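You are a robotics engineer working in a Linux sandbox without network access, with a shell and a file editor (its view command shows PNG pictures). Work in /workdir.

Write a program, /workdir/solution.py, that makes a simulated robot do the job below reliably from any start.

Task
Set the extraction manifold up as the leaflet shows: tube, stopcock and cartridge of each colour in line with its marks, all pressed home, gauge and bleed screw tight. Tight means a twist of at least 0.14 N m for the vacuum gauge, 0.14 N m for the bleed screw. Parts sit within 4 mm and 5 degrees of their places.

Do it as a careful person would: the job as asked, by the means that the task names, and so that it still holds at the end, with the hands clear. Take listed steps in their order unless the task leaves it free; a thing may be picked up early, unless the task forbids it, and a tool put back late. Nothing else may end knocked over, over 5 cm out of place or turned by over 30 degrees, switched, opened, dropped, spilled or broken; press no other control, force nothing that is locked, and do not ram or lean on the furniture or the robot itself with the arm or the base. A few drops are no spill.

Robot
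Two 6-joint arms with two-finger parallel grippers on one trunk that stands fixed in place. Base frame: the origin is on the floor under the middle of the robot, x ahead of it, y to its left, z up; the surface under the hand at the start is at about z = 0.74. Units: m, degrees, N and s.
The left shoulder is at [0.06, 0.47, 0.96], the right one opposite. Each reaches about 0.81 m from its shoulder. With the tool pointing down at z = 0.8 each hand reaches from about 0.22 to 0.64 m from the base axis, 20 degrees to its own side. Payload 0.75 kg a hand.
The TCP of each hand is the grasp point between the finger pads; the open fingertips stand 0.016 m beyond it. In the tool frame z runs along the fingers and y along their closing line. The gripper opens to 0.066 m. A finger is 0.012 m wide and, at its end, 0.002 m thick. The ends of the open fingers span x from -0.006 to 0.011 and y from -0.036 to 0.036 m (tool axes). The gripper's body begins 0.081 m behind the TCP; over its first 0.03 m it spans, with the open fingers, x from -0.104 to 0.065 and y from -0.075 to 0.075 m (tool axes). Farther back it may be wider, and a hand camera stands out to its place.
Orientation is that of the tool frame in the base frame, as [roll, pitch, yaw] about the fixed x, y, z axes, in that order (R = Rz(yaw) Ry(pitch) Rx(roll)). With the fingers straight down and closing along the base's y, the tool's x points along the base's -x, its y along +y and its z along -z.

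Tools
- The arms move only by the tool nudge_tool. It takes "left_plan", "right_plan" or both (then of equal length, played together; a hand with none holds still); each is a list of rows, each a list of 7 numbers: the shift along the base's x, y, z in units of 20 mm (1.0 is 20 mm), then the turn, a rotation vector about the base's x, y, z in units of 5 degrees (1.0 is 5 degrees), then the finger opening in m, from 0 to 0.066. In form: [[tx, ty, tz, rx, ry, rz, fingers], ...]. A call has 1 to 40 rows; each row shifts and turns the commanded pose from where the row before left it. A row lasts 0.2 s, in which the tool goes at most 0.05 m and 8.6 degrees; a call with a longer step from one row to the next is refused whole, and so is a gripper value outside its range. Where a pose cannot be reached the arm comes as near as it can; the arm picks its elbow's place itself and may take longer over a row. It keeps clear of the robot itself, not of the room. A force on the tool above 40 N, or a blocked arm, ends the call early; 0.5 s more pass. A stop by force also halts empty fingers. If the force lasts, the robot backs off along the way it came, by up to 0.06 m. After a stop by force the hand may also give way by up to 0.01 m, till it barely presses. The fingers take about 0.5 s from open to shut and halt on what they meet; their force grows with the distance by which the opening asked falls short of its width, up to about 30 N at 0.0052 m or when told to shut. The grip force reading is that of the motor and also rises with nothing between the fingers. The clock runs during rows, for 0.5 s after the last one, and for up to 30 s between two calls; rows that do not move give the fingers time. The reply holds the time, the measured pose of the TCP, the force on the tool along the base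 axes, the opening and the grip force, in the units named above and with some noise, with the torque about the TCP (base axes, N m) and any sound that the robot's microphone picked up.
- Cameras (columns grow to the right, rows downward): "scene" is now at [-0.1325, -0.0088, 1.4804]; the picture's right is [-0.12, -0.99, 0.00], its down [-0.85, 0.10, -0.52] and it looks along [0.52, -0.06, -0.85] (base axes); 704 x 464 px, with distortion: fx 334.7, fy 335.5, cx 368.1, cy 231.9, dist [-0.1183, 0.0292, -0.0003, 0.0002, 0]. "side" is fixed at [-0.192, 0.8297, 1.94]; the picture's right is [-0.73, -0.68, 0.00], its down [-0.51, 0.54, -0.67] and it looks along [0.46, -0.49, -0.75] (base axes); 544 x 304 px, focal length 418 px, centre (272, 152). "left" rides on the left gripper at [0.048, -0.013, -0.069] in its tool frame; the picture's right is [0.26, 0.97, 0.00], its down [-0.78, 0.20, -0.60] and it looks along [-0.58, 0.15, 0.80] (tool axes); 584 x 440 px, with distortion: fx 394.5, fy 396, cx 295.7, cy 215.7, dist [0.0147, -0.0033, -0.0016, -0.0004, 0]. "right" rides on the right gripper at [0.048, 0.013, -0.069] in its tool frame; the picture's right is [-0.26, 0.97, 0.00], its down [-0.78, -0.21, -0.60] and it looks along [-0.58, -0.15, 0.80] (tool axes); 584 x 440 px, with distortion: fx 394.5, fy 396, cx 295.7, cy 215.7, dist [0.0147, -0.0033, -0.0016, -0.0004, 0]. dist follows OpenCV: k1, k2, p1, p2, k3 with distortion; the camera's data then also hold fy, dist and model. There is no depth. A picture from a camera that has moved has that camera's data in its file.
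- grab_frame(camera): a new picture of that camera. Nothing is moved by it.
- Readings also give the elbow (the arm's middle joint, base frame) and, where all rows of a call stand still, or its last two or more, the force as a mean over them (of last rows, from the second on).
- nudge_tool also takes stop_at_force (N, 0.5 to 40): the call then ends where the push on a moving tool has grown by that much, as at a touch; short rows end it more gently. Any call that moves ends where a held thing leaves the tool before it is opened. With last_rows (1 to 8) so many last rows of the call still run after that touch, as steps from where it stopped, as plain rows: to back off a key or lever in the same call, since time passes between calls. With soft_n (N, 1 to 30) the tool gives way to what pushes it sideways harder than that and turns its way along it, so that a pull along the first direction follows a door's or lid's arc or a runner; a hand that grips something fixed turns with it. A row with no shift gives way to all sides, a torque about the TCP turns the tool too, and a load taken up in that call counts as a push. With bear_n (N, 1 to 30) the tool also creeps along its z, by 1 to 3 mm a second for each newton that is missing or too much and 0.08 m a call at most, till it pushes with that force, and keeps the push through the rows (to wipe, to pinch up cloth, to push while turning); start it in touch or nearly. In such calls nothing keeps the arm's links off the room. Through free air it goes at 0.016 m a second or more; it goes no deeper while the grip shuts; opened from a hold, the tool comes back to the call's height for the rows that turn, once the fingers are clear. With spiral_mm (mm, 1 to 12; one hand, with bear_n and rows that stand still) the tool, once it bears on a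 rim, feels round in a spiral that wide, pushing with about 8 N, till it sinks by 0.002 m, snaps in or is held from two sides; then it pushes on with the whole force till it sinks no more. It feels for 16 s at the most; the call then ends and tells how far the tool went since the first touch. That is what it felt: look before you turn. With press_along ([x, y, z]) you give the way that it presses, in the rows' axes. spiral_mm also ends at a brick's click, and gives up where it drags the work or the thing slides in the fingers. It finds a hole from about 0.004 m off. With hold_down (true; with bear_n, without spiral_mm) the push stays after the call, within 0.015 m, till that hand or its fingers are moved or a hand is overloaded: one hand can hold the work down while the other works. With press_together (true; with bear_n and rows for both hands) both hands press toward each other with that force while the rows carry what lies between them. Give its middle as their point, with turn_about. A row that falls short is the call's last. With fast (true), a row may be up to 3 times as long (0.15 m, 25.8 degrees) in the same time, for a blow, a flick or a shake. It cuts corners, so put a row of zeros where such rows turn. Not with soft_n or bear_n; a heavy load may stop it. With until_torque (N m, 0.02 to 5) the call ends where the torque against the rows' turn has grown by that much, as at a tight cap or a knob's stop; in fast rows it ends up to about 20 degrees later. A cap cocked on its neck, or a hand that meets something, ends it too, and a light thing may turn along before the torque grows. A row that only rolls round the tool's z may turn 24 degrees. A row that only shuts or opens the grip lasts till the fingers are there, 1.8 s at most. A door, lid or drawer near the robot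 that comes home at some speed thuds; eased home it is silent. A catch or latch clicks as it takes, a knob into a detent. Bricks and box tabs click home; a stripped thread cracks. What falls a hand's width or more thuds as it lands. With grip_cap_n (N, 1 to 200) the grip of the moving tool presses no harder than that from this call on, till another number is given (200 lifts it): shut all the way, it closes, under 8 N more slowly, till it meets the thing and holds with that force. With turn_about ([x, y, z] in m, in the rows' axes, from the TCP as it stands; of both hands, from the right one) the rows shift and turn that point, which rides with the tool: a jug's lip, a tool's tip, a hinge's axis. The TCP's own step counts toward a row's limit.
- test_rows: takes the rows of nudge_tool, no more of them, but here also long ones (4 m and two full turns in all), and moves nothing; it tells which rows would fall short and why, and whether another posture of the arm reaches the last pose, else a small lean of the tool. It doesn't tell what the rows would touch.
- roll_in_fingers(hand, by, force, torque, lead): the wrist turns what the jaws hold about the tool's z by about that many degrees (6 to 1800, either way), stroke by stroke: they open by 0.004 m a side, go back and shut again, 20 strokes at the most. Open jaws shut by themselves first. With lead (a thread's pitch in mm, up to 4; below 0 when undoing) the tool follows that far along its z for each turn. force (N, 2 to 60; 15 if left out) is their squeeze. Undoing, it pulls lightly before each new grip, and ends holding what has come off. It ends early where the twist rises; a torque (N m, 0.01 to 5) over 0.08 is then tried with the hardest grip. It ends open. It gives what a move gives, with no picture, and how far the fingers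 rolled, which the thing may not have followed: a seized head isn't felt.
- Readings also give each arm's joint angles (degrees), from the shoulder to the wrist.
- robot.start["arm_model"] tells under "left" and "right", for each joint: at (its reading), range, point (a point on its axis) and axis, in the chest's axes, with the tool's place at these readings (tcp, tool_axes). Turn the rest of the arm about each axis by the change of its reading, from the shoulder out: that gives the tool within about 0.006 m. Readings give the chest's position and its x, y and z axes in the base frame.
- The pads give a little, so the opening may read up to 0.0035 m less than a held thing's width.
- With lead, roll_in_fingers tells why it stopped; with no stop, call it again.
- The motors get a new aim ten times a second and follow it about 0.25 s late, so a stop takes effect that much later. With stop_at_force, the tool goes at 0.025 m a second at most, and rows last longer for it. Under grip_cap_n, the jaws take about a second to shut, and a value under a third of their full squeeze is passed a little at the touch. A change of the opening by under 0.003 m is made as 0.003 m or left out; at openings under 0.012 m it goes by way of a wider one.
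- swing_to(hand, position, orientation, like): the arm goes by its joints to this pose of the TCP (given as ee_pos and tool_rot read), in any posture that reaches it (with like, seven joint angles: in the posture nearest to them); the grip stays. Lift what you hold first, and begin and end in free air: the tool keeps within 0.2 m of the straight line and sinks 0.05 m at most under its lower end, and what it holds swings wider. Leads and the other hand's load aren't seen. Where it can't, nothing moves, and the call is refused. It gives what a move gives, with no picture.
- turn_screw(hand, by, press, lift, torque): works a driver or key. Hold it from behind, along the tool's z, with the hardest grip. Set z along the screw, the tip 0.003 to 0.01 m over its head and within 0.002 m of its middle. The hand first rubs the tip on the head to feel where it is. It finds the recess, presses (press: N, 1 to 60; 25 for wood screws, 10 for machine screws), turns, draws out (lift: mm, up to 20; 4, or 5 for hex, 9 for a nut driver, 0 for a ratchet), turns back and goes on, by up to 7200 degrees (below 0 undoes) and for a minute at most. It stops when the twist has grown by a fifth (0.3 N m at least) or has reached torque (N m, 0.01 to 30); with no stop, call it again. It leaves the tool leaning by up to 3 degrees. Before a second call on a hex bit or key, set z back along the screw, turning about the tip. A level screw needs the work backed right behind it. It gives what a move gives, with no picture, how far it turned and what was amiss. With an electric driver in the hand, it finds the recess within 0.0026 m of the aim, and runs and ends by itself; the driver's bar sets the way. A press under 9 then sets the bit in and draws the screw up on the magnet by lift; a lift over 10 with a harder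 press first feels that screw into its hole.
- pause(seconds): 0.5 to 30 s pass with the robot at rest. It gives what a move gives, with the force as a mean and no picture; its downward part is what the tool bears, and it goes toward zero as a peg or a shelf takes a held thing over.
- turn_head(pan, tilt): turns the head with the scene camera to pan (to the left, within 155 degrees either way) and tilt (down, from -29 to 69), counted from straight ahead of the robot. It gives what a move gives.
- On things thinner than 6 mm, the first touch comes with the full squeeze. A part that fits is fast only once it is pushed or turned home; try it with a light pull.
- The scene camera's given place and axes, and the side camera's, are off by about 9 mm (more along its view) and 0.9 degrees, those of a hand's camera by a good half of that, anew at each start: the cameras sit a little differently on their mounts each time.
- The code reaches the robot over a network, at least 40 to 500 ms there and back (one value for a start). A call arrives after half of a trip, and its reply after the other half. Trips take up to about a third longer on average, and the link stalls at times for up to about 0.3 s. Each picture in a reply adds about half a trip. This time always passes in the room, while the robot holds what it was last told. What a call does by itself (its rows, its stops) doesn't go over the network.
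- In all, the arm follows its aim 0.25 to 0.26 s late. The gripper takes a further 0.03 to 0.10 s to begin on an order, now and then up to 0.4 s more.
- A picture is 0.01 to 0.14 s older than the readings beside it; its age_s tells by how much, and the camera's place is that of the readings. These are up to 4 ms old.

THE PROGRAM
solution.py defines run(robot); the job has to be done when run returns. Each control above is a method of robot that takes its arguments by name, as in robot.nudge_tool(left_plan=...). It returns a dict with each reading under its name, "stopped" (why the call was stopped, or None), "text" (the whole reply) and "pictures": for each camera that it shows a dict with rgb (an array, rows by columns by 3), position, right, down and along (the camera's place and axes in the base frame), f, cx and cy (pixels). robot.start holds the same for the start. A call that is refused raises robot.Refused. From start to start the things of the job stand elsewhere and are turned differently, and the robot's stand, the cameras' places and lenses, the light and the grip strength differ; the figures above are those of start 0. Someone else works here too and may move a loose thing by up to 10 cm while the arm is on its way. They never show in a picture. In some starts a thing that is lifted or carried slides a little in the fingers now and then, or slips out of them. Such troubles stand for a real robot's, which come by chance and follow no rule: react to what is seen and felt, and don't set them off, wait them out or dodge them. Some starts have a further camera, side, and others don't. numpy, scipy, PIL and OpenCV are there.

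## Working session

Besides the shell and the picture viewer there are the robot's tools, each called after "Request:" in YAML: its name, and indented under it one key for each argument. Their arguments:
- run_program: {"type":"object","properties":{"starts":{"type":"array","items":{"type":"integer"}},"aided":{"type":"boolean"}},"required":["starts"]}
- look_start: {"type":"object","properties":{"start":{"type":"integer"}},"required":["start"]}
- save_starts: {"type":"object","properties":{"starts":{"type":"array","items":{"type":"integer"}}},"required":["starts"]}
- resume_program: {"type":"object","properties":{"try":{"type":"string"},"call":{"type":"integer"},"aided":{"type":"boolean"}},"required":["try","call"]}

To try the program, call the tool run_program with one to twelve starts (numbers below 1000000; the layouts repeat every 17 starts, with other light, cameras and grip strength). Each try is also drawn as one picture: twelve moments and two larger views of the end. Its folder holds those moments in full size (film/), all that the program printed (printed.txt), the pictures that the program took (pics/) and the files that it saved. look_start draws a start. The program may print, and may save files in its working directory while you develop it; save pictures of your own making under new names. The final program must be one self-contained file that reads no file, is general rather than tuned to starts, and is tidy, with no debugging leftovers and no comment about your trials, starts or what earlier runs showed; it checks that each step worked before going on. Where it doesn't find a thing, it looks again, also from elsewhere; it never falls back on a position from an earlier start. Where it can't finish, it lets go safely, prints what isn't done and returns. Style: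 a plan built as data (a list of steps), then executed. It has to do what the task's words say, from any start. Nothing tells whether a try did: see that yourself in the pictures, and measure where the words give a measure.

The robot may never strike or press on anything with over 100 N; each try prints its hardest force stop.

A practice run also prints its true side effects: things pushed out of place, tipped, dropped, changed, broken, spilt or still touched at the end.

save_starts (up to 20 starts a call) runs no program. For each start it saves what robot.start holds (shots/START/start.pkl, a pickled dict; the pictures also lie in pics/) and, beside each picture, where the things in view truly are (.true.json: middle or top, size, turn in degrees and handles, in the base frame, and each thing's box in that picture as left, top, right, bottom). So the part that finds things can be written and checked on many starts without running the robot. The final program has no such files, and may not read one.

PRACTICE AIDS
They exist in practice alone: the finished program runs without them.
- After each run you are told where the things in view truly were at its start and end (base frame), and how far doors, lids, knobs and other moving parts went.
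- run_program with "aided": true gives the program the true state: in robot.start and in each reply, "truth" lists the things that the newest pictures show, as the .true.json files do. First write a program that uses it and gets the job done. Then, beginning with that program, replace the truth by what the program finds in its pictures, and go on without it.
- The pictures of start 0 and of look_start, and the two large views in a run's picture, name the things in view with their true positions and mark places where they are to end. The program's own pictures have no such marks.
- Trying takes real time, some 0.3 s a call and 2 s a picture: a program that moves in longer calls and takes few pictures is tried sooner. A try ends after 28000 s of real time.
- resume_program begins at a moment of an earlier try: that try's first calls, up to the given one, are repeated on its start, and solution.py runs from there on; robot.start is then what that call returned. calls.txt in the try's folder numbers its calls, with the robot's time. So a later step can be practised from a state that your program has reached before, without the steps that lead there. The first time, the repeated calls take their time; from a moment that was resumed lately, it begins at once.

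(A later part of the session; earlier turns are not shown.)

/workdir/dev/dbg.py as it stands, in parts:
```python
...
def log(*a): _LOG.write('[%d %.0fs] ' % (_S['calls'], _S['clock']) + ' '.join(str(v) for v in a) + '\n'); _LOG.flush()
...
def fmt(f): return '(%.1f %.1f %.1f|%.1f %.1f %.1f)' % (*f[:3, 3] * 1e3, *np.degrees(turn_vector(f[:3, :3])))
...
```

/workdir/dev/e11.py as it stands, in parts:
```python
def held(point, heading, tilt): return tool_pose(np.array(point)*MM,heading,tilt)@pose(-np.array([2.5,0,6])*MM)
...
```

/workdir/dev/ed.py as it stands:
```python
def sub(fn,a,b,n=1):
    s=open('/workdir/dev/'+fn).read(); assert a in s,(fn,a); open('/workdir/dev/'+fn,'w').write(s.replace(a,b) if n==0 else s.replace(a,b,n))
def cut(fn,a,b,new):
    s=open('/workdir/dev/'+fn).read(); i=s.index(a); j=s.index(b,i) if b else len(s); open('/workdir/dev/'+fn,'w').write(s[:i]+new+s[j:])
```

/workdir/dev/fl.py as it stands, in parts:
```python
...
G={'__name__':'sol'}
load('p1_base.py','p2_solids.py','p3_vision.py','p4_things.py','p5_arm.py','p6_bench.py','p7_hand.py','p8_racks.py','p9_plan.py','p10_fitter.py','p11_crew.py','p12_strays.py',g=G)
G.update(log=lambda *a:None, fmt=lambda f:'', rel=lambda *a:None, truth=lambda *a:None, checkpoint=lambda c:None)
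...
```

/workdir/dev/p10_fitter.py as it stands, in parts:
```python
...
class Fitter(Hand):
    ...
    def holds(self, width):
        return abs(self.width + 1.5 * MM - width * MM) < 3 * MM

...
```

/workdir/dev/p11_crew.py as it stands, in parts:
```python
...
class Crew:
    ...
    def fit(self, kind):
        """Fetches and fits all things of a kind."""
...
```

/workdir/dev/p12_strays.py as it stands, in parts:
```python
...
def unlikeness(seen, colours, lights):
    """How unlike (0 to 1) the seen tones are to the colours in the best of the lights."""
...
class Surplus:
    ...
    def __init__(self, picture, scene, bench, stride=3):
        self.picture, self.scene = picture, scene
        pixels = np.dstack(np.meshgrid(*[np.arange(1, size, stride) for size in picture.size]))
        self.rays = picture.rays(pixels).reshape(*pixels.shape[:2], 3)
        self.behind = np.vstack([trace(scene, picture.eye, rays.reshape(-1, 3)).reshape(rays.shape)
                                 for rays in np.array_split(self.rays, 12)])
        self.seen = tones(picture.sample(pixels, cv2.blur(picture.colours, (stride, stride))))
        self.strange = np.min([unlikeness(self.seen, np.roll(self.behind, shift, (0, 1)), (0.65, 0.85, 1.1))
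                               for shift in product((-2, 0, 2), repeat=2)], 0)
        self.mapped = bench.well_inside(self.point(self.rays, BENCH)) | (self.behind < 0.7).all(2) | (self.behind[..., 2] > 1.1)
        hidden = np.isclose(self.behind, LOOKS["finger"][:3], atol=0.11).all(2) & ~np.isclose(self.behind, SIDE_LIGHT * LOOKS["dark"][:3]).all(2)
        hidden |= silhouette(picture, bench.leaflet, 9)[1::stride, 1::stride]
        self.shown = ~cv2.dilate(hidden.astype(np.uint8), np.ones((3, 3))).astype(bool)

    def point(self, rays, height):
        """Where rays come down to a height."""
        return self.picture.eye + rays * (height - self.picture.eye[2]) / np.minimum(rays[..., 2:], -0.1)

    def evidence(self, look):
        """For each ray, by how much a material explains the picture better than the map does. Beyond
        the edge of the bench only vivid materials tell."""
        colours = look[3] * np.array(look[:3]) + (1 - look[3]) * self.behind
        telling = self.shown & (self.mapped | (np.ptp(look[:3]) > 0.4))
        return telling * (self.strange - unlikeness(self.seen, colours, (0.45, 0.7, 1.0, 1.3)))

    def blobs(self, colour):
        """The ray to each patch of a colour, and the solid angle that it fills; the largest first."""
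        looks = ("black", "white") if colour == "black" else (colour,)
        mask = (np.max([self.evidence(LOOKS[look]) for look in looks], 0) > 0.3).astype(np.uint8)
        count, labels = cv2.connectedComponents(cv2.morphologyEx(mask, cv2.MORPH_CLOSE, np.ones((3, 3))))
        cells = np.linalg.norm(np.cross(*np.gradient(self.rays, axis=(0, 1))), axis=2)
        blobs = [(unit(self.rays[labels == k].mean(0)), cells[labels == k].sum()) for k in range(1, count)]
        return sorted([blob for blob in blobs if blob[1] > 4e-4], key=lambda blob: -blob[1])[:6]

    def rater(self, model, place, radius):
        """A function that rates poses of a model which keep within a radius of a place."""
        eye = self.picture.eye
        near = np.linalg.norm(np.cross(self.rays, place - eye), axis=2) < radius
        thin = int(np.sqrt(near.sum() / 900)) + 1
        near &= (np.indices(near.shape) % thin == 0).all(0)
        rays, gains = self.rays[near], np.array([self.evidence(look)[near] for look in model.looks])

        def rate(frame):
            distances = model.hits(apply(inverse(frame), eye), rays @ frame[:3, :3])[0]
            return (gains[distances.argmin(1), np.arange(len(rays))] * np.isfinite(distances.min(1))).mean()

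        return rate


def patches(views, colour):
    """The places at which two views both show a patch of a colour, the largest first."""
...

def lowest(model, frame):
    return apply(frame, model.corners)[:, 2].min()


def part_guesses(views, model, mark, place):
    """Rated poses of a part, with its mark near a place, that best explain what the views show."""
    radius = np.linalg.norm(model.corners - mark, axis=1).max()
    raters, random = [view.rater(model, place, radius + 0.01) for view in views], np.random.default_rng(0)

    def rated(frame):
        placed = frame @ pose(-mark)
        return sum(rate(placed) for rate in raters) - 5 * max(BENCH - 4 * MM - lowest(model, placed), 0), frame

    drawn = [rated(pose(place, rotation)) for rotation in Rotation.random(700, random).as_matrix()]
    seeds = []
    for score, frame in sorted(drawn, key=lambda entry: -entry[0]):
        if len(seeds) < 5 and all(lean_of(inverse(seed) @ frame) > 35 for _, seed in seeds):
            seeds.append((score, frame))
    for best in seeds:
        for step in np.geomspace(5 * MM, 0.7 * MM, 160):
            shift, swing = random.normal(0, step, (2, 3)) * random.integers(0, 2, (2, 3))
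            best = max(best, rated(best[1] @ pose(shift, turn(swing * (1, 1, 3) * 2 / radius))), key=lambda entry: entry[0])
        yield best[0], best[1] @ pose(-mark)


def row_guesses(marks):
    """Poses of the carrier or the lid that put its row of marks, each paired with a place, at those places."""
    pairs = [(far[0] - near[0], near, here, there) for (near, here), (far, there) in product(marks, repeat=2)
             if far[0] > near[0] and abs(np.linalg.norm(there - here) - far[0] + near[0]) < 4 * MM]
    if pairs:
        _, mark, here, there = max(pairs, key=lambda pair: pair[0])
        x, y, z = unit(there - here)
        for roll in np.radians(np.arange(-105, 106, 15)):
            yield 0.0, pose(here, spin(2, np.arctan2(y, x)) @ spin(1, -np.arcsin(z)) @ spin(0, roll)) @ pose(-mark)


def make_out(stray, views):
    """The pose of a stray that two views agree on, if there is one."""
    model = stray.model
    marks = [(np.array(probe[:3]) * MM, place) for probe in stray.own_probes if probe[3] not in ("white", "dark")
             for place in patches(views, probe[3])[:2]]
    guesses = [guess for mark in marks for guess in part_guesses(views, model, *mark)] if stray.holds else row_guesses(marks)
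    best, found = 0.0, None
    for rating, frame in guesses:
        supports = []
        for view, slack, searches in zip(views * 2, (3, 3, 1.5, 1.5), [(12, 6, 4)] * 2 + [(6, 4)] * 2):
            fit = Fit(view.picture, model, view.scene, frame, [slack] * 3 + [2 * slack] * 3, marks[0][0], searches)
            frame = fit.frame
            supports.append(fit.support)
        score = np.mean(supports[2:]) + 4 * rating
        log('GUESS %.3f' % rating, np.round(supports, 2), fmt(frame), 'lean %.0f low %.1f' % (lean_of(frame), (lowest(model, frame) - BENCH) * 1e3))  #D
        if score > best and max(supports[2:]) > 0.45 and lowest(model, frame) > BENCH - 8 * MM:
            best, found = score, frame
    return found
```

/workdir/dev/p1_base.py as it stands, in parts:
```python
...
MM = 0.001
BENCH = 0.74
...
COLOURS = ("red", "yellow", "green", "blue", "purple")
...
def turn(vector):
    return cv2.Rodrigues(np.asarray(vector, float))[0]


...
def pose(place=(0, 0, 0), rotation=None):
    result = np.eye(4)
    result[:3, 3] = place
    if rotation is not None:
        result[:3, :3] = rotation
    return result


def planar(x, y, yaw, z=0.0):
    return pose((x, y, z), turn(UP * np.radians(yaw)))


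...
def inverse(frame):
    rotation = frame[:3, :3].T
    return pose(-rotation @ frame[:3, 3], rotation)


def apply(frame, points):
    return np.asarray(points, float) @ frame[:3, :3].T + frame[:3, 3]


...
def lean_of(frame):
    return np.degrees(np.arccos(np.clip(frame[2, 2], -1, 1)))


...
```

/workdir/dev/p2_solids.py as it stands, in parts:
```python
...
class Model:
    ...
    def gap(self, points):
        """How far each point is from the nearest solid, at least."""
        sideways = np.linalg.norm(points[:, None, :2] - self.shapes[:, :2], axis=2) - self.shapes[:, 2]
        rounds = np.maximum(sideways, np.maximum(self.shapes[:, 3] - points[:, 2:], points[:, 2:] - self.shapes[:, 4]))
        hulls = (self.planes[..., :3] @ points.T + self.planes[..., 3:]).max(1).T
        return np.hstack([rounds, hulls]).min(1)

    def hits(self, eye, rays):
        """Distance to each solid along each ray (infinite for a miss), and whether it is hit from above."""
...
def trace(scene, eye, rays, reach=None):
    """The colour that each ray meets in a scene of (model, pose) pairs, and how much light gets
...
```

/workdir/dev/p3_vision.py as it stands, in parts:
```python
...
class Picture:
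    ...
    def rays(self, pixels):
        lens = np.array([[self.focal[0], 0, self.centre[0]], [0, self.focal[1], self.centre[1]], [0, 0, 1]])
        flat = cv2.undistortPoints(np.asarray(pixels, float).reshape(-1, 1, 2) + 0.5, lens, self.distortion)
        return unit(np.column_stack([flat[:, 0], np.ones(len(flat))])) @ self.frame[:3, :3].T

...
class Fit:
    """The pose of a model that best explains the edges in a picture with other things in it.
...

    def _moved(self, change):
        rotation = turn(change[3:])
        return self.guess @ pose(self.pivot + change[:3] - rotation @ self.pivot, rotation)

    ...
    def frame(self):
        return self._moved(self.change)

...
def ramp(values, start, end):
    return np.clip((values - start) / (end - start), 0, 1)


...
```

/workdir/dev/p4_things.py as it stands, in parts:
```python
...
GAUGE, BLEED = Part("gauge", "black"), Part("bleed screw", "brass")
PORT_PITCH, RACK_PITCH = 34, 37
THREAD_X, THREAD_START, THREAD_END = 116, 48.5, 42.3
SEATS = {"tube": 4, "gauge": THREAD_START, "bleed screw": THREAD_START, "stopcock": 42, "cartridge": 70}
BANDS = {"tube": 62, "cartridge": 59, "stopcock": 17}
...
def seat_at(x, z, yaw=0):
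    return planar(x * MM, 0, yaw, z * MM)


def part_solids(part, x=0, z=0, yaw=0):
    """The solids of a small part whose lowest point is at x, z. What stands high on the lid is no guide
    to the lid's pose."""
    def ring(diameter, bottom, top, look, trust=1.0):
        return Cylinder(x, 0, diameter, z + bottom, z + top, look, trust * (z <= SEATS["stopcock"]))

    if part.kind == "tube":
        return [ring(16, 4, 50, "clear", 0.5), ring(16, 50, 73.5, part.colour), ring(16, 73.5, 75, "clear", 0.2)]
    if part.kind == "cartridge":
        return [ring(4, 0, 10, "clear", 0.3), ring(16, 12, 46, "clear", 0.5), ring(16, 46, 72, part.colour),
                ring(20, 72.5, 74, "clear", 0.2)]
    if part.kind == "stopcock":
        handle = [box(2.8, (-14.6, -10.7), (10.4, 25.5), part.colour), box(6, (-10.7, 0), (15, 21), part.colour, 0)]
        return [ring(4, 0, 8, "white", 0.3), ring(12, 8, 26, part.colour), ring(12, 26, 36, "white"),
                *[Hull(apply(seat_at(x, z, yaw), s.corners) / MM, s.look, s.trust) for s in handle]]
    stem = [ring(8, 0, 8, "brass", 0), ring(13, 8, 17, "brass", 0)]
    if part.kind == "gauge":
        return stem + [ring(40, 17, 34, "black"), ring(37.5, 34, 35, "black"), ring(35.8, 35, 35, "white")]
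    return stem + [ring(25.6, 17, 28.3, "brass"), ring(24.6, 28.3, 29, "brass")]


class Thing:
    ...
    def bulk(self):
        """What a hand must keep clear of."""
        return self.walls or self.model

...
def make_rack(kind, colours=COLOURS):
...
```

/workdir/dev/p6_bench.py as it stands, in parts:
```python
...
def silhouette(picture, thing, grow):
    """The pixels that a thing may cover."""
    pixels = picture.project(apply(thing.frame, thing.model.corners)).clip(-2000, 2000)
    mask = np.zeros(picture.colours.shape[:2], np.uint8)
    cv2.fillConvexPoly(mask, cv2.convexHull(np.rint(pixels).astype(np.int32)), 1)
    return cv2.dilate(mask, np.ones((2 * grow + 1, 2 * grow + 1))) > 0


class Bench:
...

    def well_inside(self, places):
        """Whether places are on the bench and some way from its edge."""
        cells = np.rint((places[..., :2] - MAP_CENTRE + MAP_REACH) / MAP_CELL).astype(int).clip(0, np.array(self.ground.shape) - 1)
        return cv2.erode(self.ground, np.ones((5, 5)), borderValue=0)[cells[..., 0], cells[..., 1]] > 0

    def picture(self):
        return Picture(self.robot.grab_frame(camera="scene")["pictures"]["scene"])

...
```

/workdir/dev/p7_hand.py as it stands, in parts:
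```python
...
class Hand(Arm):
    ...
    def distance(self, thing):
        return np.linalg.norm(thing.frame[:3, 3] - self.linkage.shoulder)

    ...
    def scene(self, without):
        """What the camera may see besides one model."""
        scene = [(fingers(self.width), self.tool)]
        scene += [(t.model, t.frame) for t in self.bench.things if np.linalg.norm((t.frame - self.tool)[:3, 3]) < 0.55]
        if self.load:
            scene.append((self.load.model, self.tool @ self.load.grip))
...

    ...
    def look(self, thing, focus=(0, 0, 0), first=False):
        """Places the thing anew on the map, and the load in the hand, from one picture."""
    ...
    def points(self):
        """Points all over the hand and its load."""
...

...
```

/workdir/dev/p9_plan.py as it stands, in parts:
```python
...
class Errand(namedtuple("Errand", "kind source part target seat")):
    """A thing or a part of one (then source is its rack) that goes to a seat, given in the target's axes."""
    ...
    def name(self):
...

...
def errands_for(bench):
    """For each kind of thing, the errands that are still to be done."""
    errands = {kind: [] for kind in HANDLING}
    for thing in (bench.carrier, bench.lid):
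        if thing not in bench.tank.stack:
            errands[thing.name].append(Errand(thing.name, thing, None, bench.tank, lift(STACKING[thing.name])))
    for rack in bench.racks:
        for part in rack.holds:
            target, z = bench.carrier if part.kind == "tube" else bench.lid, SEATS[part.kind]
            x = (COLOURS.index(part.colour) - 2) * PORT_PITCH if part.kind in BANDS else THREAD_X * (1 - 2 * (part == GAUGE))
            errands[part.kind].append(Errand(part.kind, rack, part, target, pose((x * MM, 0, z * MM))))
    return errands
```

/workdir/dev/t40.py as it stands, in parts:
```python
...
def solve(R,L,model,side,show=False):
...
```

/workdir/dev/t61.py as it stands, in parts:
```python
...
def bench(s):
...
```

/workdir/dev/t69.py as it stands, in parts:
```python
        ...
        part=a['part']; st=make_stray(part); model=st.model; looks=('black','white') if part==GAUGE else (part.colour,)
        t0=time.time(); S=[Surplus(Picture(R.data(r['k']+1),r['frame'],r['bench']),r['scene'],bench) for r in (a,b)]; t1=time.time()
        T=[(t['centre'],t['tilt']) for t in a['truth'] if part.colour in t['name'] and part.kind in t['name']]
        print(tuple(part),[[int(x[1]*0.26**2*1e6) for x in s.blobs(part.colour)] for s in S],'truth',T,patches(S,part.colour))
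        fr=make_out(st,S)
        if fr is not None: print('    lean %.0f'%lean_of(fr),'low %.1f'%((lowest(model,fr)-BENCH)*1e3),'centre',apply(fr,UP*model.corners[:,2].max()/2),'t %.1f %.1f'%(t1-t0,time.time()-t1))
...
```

View /tmp/a.png

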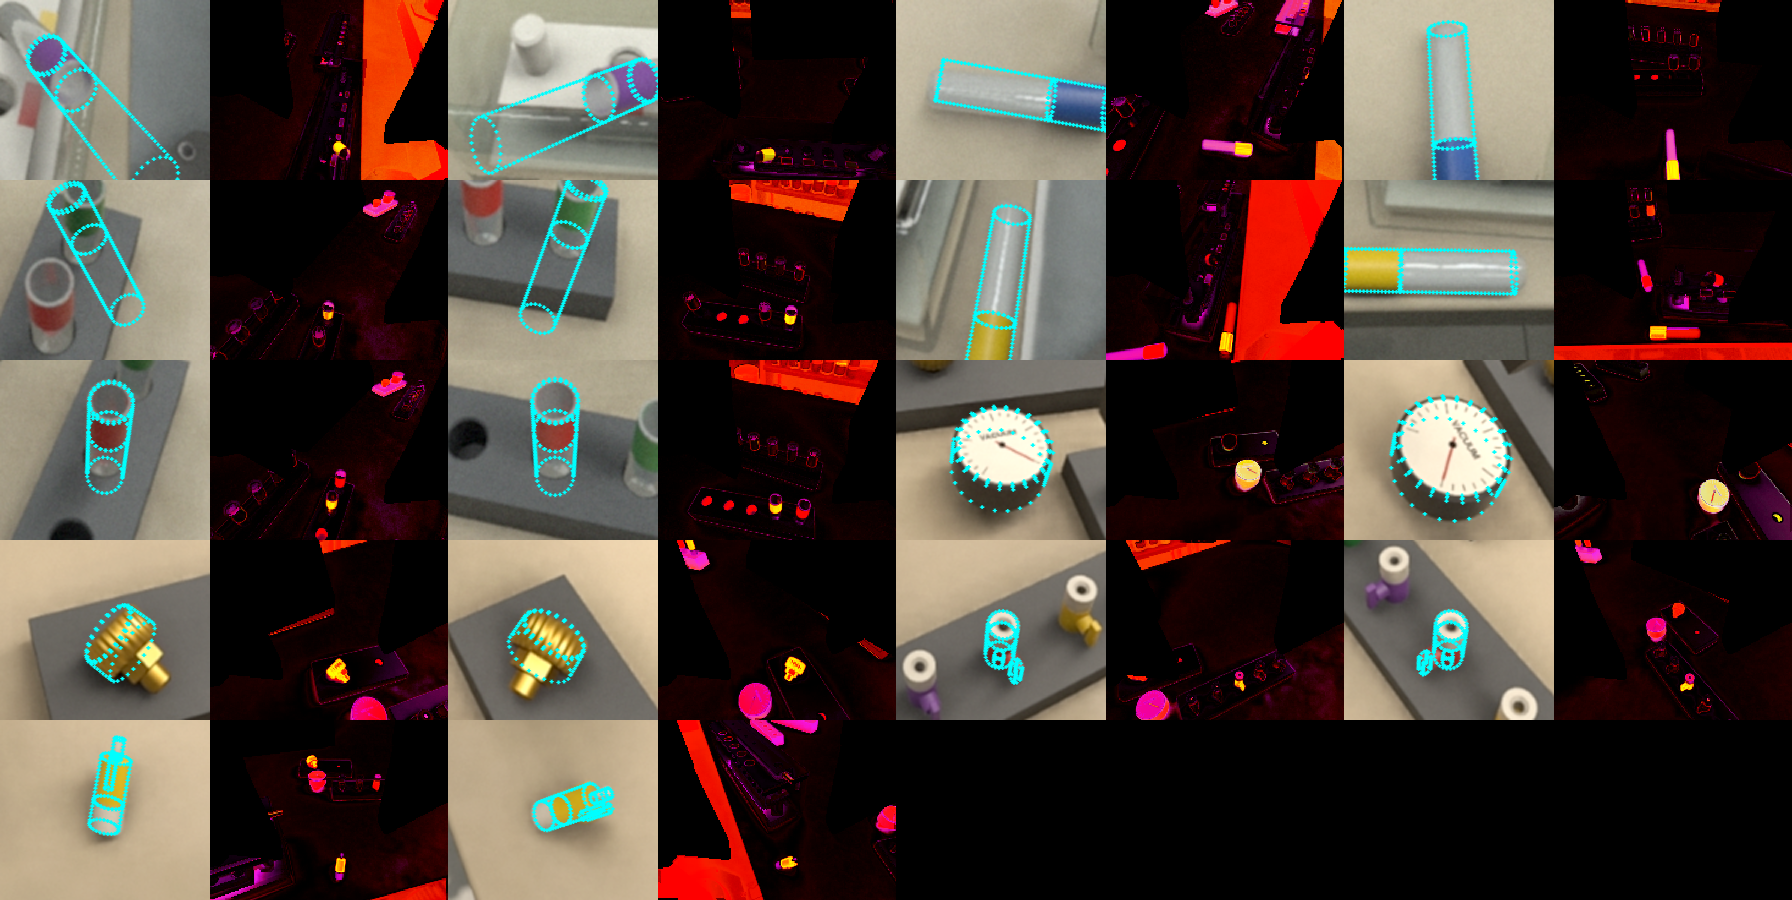

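```bash
cd /workdir/dev; cat > /tmp/e.py <<'E'
from ed import *
cut('p12_strays.py','''        self.mapped = bench''','''    def point(''','''        mapped = bench.well_inside(self.point(self.rays, BENCH))
        for thing in bench.things:
            mapped |= silhouette(picture, thing, 0)[1::stride, 1::stride]
        hidden = trace(scene[:1], picture.eye, self.rays.reshape(-1, 3))[:, 0].reshape(mapped.shape) < 1
        hidden |= silhouette(picture, bench.leaflet, 9)[1::stride, 1::stride]
        self.mapped, self.shown = mapped, cv2.dilate(hidden.astype(np.uint8), np.ones((5, 5))) == 0

''')
sub('p12_strays.py','''        telling = self.shown & (self.mapped | (np.ptp(look[:3]) > 0.4))
        return telling * (self.strange - unlikeness(self.seen, colours, (0.45, 0.7, 1.0, 1.3)))
''','''        gain = self.strange - unlikeness(self.seen, colours, (0.45, 0.7, 1.0, 1.3))
        return self.shown * np.where(self.mapped, gain, (np.ptp(look[:3]) > 0.4) * (gain - 0.3))
''')
cut('p12_strays.py','''        thin = int(''','''        rays, gains''','')
sub('p12_strays.py','''np.isfinite(distances.min(1))).mean()
''','''np.isfinite(distances.min(1))).sum() / size
''')
sub('p12_strays.py','''        rays, gains = self.rays[near], np.array([self.evidence(look)[near] for look in model.looks])
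''','''        rays, gains = self.rays[near], np.array([self.evidence(look)[near] for look in model.looks])
        size = np.isfinite(model.hits(np.array([np.linalg.norm(place - eye), 0, 0.03]), self.sideways)[0]).any(1).sum()
''')
sub('p12_strays.py','''        size = np.isfinite(model.hits(np.array([np.linalg.norm(place - eye), 0, 0.03]), self.sideways)[0]).any(1).sum()
''','''        size = np.ptp(model.corners, axis=0)[[0, 2]].prod() / np.sum((place - eye) ** 2) / self.cells[near].mean()
''')
sub('p12_strays.py','''        cells = np.linalg.norm(np.cross(*np.gradient(self.rays, axis=(0, 1))), axis=2)
''','')
sub('p12_strays.py','''cells[labels == k].sum())''','''self.cells[labels == k].sum())''')
sub('p12_strays.py','''        self.behind = np.vstack''','''        self.cells = np.linalg.norm(np.cross(*np.gradient(self.rays, axis=(0, 1))), axis=2)
        self.behind = np.vstack''')
sub('p12_strays.py','if blob[1] > 4e-4]','if 4e-4 < blob[1] < 0.06]')
cut('p12_strays.py','def lowest(','def row_guesses','''def lowest(model, frame):
    return apply(frame, model.corners)[:, 2].min()


def part_guesses(bench, views, model, mark, place):
    """Rated poses of a part with its mark near a place: in the holes that it may have fallen into, and else
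    those that best explain what the views show, while it rests on something."""
    radius = np.linalg.norm(model.corners - mark, axis=1).max()
    raters, random = [view.rater(model, place, radius + 0.02) for view in views], np.random.default_rng(0)
    skin = np.linspace(model.corners[::2], model.corners[1::2], 4).reshape(-1, 3)

    def shown(frame):
        return np.mean([rate(frame) for rate in raters])

    def rated(frame):
        gaps = bench.gaps(apply(frame, skin), 0.02)
        strain = 20 * max(gaps.min() - 2 * MM, 0) + ramp(gaps, -MM, -5 * MM).mean() + 2 * apply(frame, skin.mean(0))[2]
        return shown(frame) - strain + 2 * place[2], frame

    def climbed(best, steps):
        for step in steps:
            shift, swing = random.normal(0, step, (2, 3)) * random.integers(0, 2, (2, 3))
            moved = best[1] @ pose(mark + shift, turn(swing * (1, 1, 3) * 2 / radius)) @ pose(-mark)
            best = max(best, rated(moved), key=lambda guess: guess[0])
        return best

    guesses = [rated(pose(place + random.normal(0, (2 * MM, 2 * MM, 6 * MM)), rotation) @ pose(-mark))
               for rotation in Rotation.random(1500, random).as_matrix()]
    for count, steps in ((12, np.geomspace(5 * MM, 2 * MM, 50)), (4, np.geomspace(3 * MM, 0.7 * MM, 120))):
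        seeds = []
        for guess in sorted(guesses, key=lambda guess: -guess[0]):
            if len(seeds) < count and all(lean_of(inverse(seed[1]) @ guess[1]) > 25 for seed in seeds):
                seeds.append(guess)
        guesses = [climbed(seed, steps) for seed in seeds]
    for thing, seat in bench.holes():
        if np.linalg.norm((apply(thing.frame @ seat, mark) - place) * (1, 1, 0.4)) < 10 * MM:
            frame = max((thing.frame @ seat @ planar(0, 0, yaw) for yaw in range(0, 360, 15)), key=shown)
            guesses.append((shown(frame) + 0.2, frame))
    return guesses


''')
cut('p12_strays.py','def make_out(',None,'''def make_out(bench, views):
    """The pose of the stray that two views agree on, if there is one."""
    model = bench.stray.model
    marks = [(np.array(probe[:3]) * MM, place) for probe in bench.stray.own_probes if probe[3] not in ("white", "dark")
             for place in patches(views, probe[3])[:2]]
    guesses = (guess for mark in marks for guess in part_guesses(bench, views, model, *mark))
    best, found = 0.65, None
    for rating, frame in guesses if bench.stray.holds else row_guesses(marks):
        for slack, searches in ((4, (12, 6, 4)), (2, (6, 4))):
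            fits = [Fit(view.picture, model, view.scene, frame, [slack] * 3 + [1.5 * slack] * 3, model.corners.mean(0), searches)
                    for view in views]
            frame = fits[0].moved(np.linalg.solve(sum(fit.information for fit in fits),
                                                  sum(fit.information @ fit.change for fit in fits)))
        score = np.mean([fit.support for fit in fits]) + rating
        log('GUESS %.2f' % rating, np.round([fit.support for fit in fits], 2), fmt(frame), 'lean %.0f low %.1f' % (lean_of(frame), (lowest(model, frame) - BENCH) * 1e3))  #D
        if score > best and lowest(model, frame) > BENCH - 8 * MM:
            best, found = score, frame
    return found
''')
sub('p3_vision.py','self._moved(','self.moved(',0); sub('p3_vision.py','def _moved(','def moved(')
sub('p6_bench.py','''    def well_inside(''','''    def gaps(self, points, most):
        """How far each point is from the bench and from the things on it, up to some distance."""
        gaps = np.minimum(points[:, 2] - BENCH, most)
        for thing in self.things:
            local, corners = apply(inverse(thing.frame), points), thing.bulk.corners
            near = ((local > corners.min(0) - most) & (local < corners.max(0) + most)).all(1)
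            if near.any():
                gaps[near] = np.minimum(gaps[near], thing.bulk.gap(local[near]))
        return gaps

    def slots(self):
        """The free places for the stray part in its rack."""
        part, = self.stray.holds
        kind = "screw" if part in (GAUGE, BLEED) else part.kind
        rack = next(rack for rack in self.racks if rack.name.startswith(kind))
        seats = make_rack(kind).holds
        return [(rack, seat_at(*seat)) for other, seat in seats.items()
                if all(abs(held[0] - seat[0]) > 1 for held in rack.holds.values()) and (kind != "screw" or other == part)]

    def holes(self):
        """The places in which the stray part is as good as put away."""
        part, = self.stray.holds
        return self.slots() + [(self.carrier, seat_for(part))] * (part.kind == "tube")

    def well_inside(''')
sub('p4_things.py','''def part_solids(''','''def seat_for(part):
    """Where a part belongs, on the carrier or on the lid."""
    x = (COLOURS.index(part.colour) - 2) * PORT_PITCH if part.kind in BANDS else THREAD_X * (1 - 2 * (part == GAUGE))
    return seat_at(x, SEATS[part.kind])


def part_solids(''')
cut('p9_plan.py','''            target, z = bench.carrier if''','''    return errands''','''            target = bench.carrier if part.kind == "tube" else bench.lid
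            errands[part.kind].append(Errand(part.kind, rack, part, target, seat_for(part)))
''')
sub('t69.py','''        t0=time.time(); S=''','''        bench.stray=st
        for rk in bench.racks: rk.holds.pop(part,None)
        for t,(m,f) in zip([t for t in bench.things if np.linalg.norm((t.frame-b['tool'])[:3,3])<0.55],b['scene'][1:]): t.frame=f
        t0=time.time(); S=''')
sub('t69.py','make_out(st,S)','make_out(bench,S)')
E
PYTHONPATH=. python /tmp/e.py; python t69.py -v
```

```text
('tube', 'purple') [[224], [293]] truth [([0.357, 0.021, 0.819], 47)] [array([0.343, 0.033, 0.834])]
       GUESS 0.18 [0.31 0.41] (339 74 784) lean 46 low 41.2
       GUESS 0.16 [0.76 0.84] (363 -1 795) lean 47 low 52.3
       GUESS 0.15 [0.56 0.51] (313 74 879) lean 133 low 81.7
       GUESS 0.14 [0.36 0.43] (351 91 804) lean 70 low 57.6
    lean 47 low 52.3 centre [0.349 0.023 0.821] t 0.7 5.6
('tube', 'blue') [[898, 239, 31], [797]] truth [([0.434, 0.139, 0.748], 90)] [array([0.418, 0.137, 0.744])]
       GUESS 0.71 [0.67 0.8 ] (461 151 748) lean 89 low 0.5
       GUESS 0.67 [0.7  0.81] (461 152 752) lean 93 low -0.4
       GUESS 0.60 [0.74 0.78] (460 149 742) lean 81 low -4.9
       GUESS 0.30 [0.7  0.73] (346 110 748) lean 90 low -0.3
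    lean 89 low 0.5 centre [0.426 0.14  0.749] t 0.7 4.9
('tube', 'green') [[167, 32], [192]] truth [([0.583, 0.133, 0.781], 0)] [array([0.575, 0.134, 0.791])]
       GUESS 0.06 [0.17 0.28] (599 97 753) lean 53 low 9.5
       GUESS 0.06 [0.22 0.44] (616 140 758) lean 53 low 14.4
       GUESS 0.02 [0.38 0.32] (575 119 737) lean 13 low -0.6
       GUESS 0.03 [0.23 0.3 ] (528 122 828) lean 134 low 30.4
       GUESS 0.35 [0.56 0.73] (574 134 744) lean 1 low 7.6
    lean 1 low 7.6 centre [0.574 0.134 0.781] t 0.7 5.7
('tube', 'yellow') [[411], [411]] truth [([0.317, 0.083, 0.748], 90)] [array([0.309, 0.108, 0.753])]
       GUESS 0.20 [0.76 0.64] (307 47 744) lean 86 low -3.5
       GUESS 0.20 [0.79 0.61] (305 46 750) lean 92 low -0.7
       GUESS 0.14 [0.41 0.38] (298 170 757) lean 96 low 2.3
       GUESS 0.11 [0.22 0.3 ] (275 162 768) lean 101 low 6.0
    lean 86 low -3.5 centre [0.309 0.085 0.747] t 0.7 5.0
('tube', 'red') [[179], [204]] truth [([0.571, 0.17, 0.781], 0)] [array([0.563, 0.171, 0.792])]
       GUESS 0.08 [0.3  0.38] (571 123 827) lean 133 low 29.7
       GUESS 0.07 [0.44 0.28] (577 114 799) lean 107 low 29.6
       GUESS 0.05 [0.22 0.25] (544 224 818) lean 120 low 34.4
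       GUESS 0.05 [0.33 0.49] (582 116 772) lean 80 low 25.5
       GUESS 0.26 [0.78 0.75] (562 172 746) lean 0 low 9.5
    lean 0 low 9.5 centre [0.562 0.172 0.783] t 0.6 5.5
('gauge', 'black') [[1557, 35], [1752, 47]] truth [] [array([ 0.549, -0.235,  0.762]), array([ 0.597, -0.301,  0.757])]
       GUESS 0.72 [0.77 0.82] (549 -235 741) lean 2 low 0.4
       GUESS -0.00 [0.17 0.  ] (578 -367 744) lean 55 low -1.6
       GUESS -0.01 [0. 0.] (582 -367 750) lean 54 low 4.6
       GUESS -0.03 [0. 0.] (566 -351 753) lean 48 low 9.3
       GUESS -0.11 [0.06 0.17] (596 -299 751) lean 1 low 11.0
    lean 2 low 0.4 centre [ 0.549 -0.235  0.758] t 0.7 5.6
('bleed screw', 'brass') [[765], [748, 85]] truth [] [array([ 0.611, -0.237,  0.77 ])]
       GUESS 0.50 [0.5  0.68] (593 -242 766) lean 78 low 17.9
       GUESS 0.47 [0.3  0.59] (597 -241 759) lean 55 low 16.1
       GUESS 0.44 [0.28 0.24] (630 -242 760) lean 60 low 16.8
       GUESS 0.44 [0.21 0.3 ] (611 -241 791) lean 168 low 19.7
       GUESS 0.53 [0.38 0.41] (615 -236 748) lean 1 low 7.5
    lean 78 low 17.9 centre [ 0.607 -0.238  0.769] t 0.6 2.9
('stopcock', 'red') [[143], [175]] truth [([0.5, -0.349, 0.766], 0)] [array([ 0.495, -0.353,  0.76 ])]
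       GUESS 0.37 [0.49 0.44] (486 -350 751) lean 30 low 10.3
       GUESS 0.37 [0.78 0.74] (500 -356 748) lean 3 low 8.4
       GUESS 0.29 [0.23 0.27] (480 -351 750) lean 51 low 8.6
       GUESS 0.14 [0.46 0.28] (509 -355 773) lean 116 low 9.1
       GUESS 0.64 [0.79 0.86] (500 -354 748) lean 1 low 8.2
    lean 1 low 8.2 centre [ 0.5   -0.354  0.766] t 0.7 4.8
('stopcock', 'yellow') [[285, 188], [316]] truth [([0.357, -0.224, 0.753], 132)] [array([ 0.352, -0.227,  0.755])]
       GUESS 0.52 [0.84 0.84] (362 -232 770) lean 134 low 0.1
       GUESS 0.46 [0.47 0.56] (367 -229 761) lean 117 low 0.0
       GUESS 0.40 [0.38 0.3 ] (366 -230 746) lean 86 low 1.4
       GUESS 0.39 [0.51 0.47] (335 -219 756) lean 83 low 2.8
    lean 134 low 0.1 centre [ 0.35  -0.226  0.757] t 0.6 5.1
```

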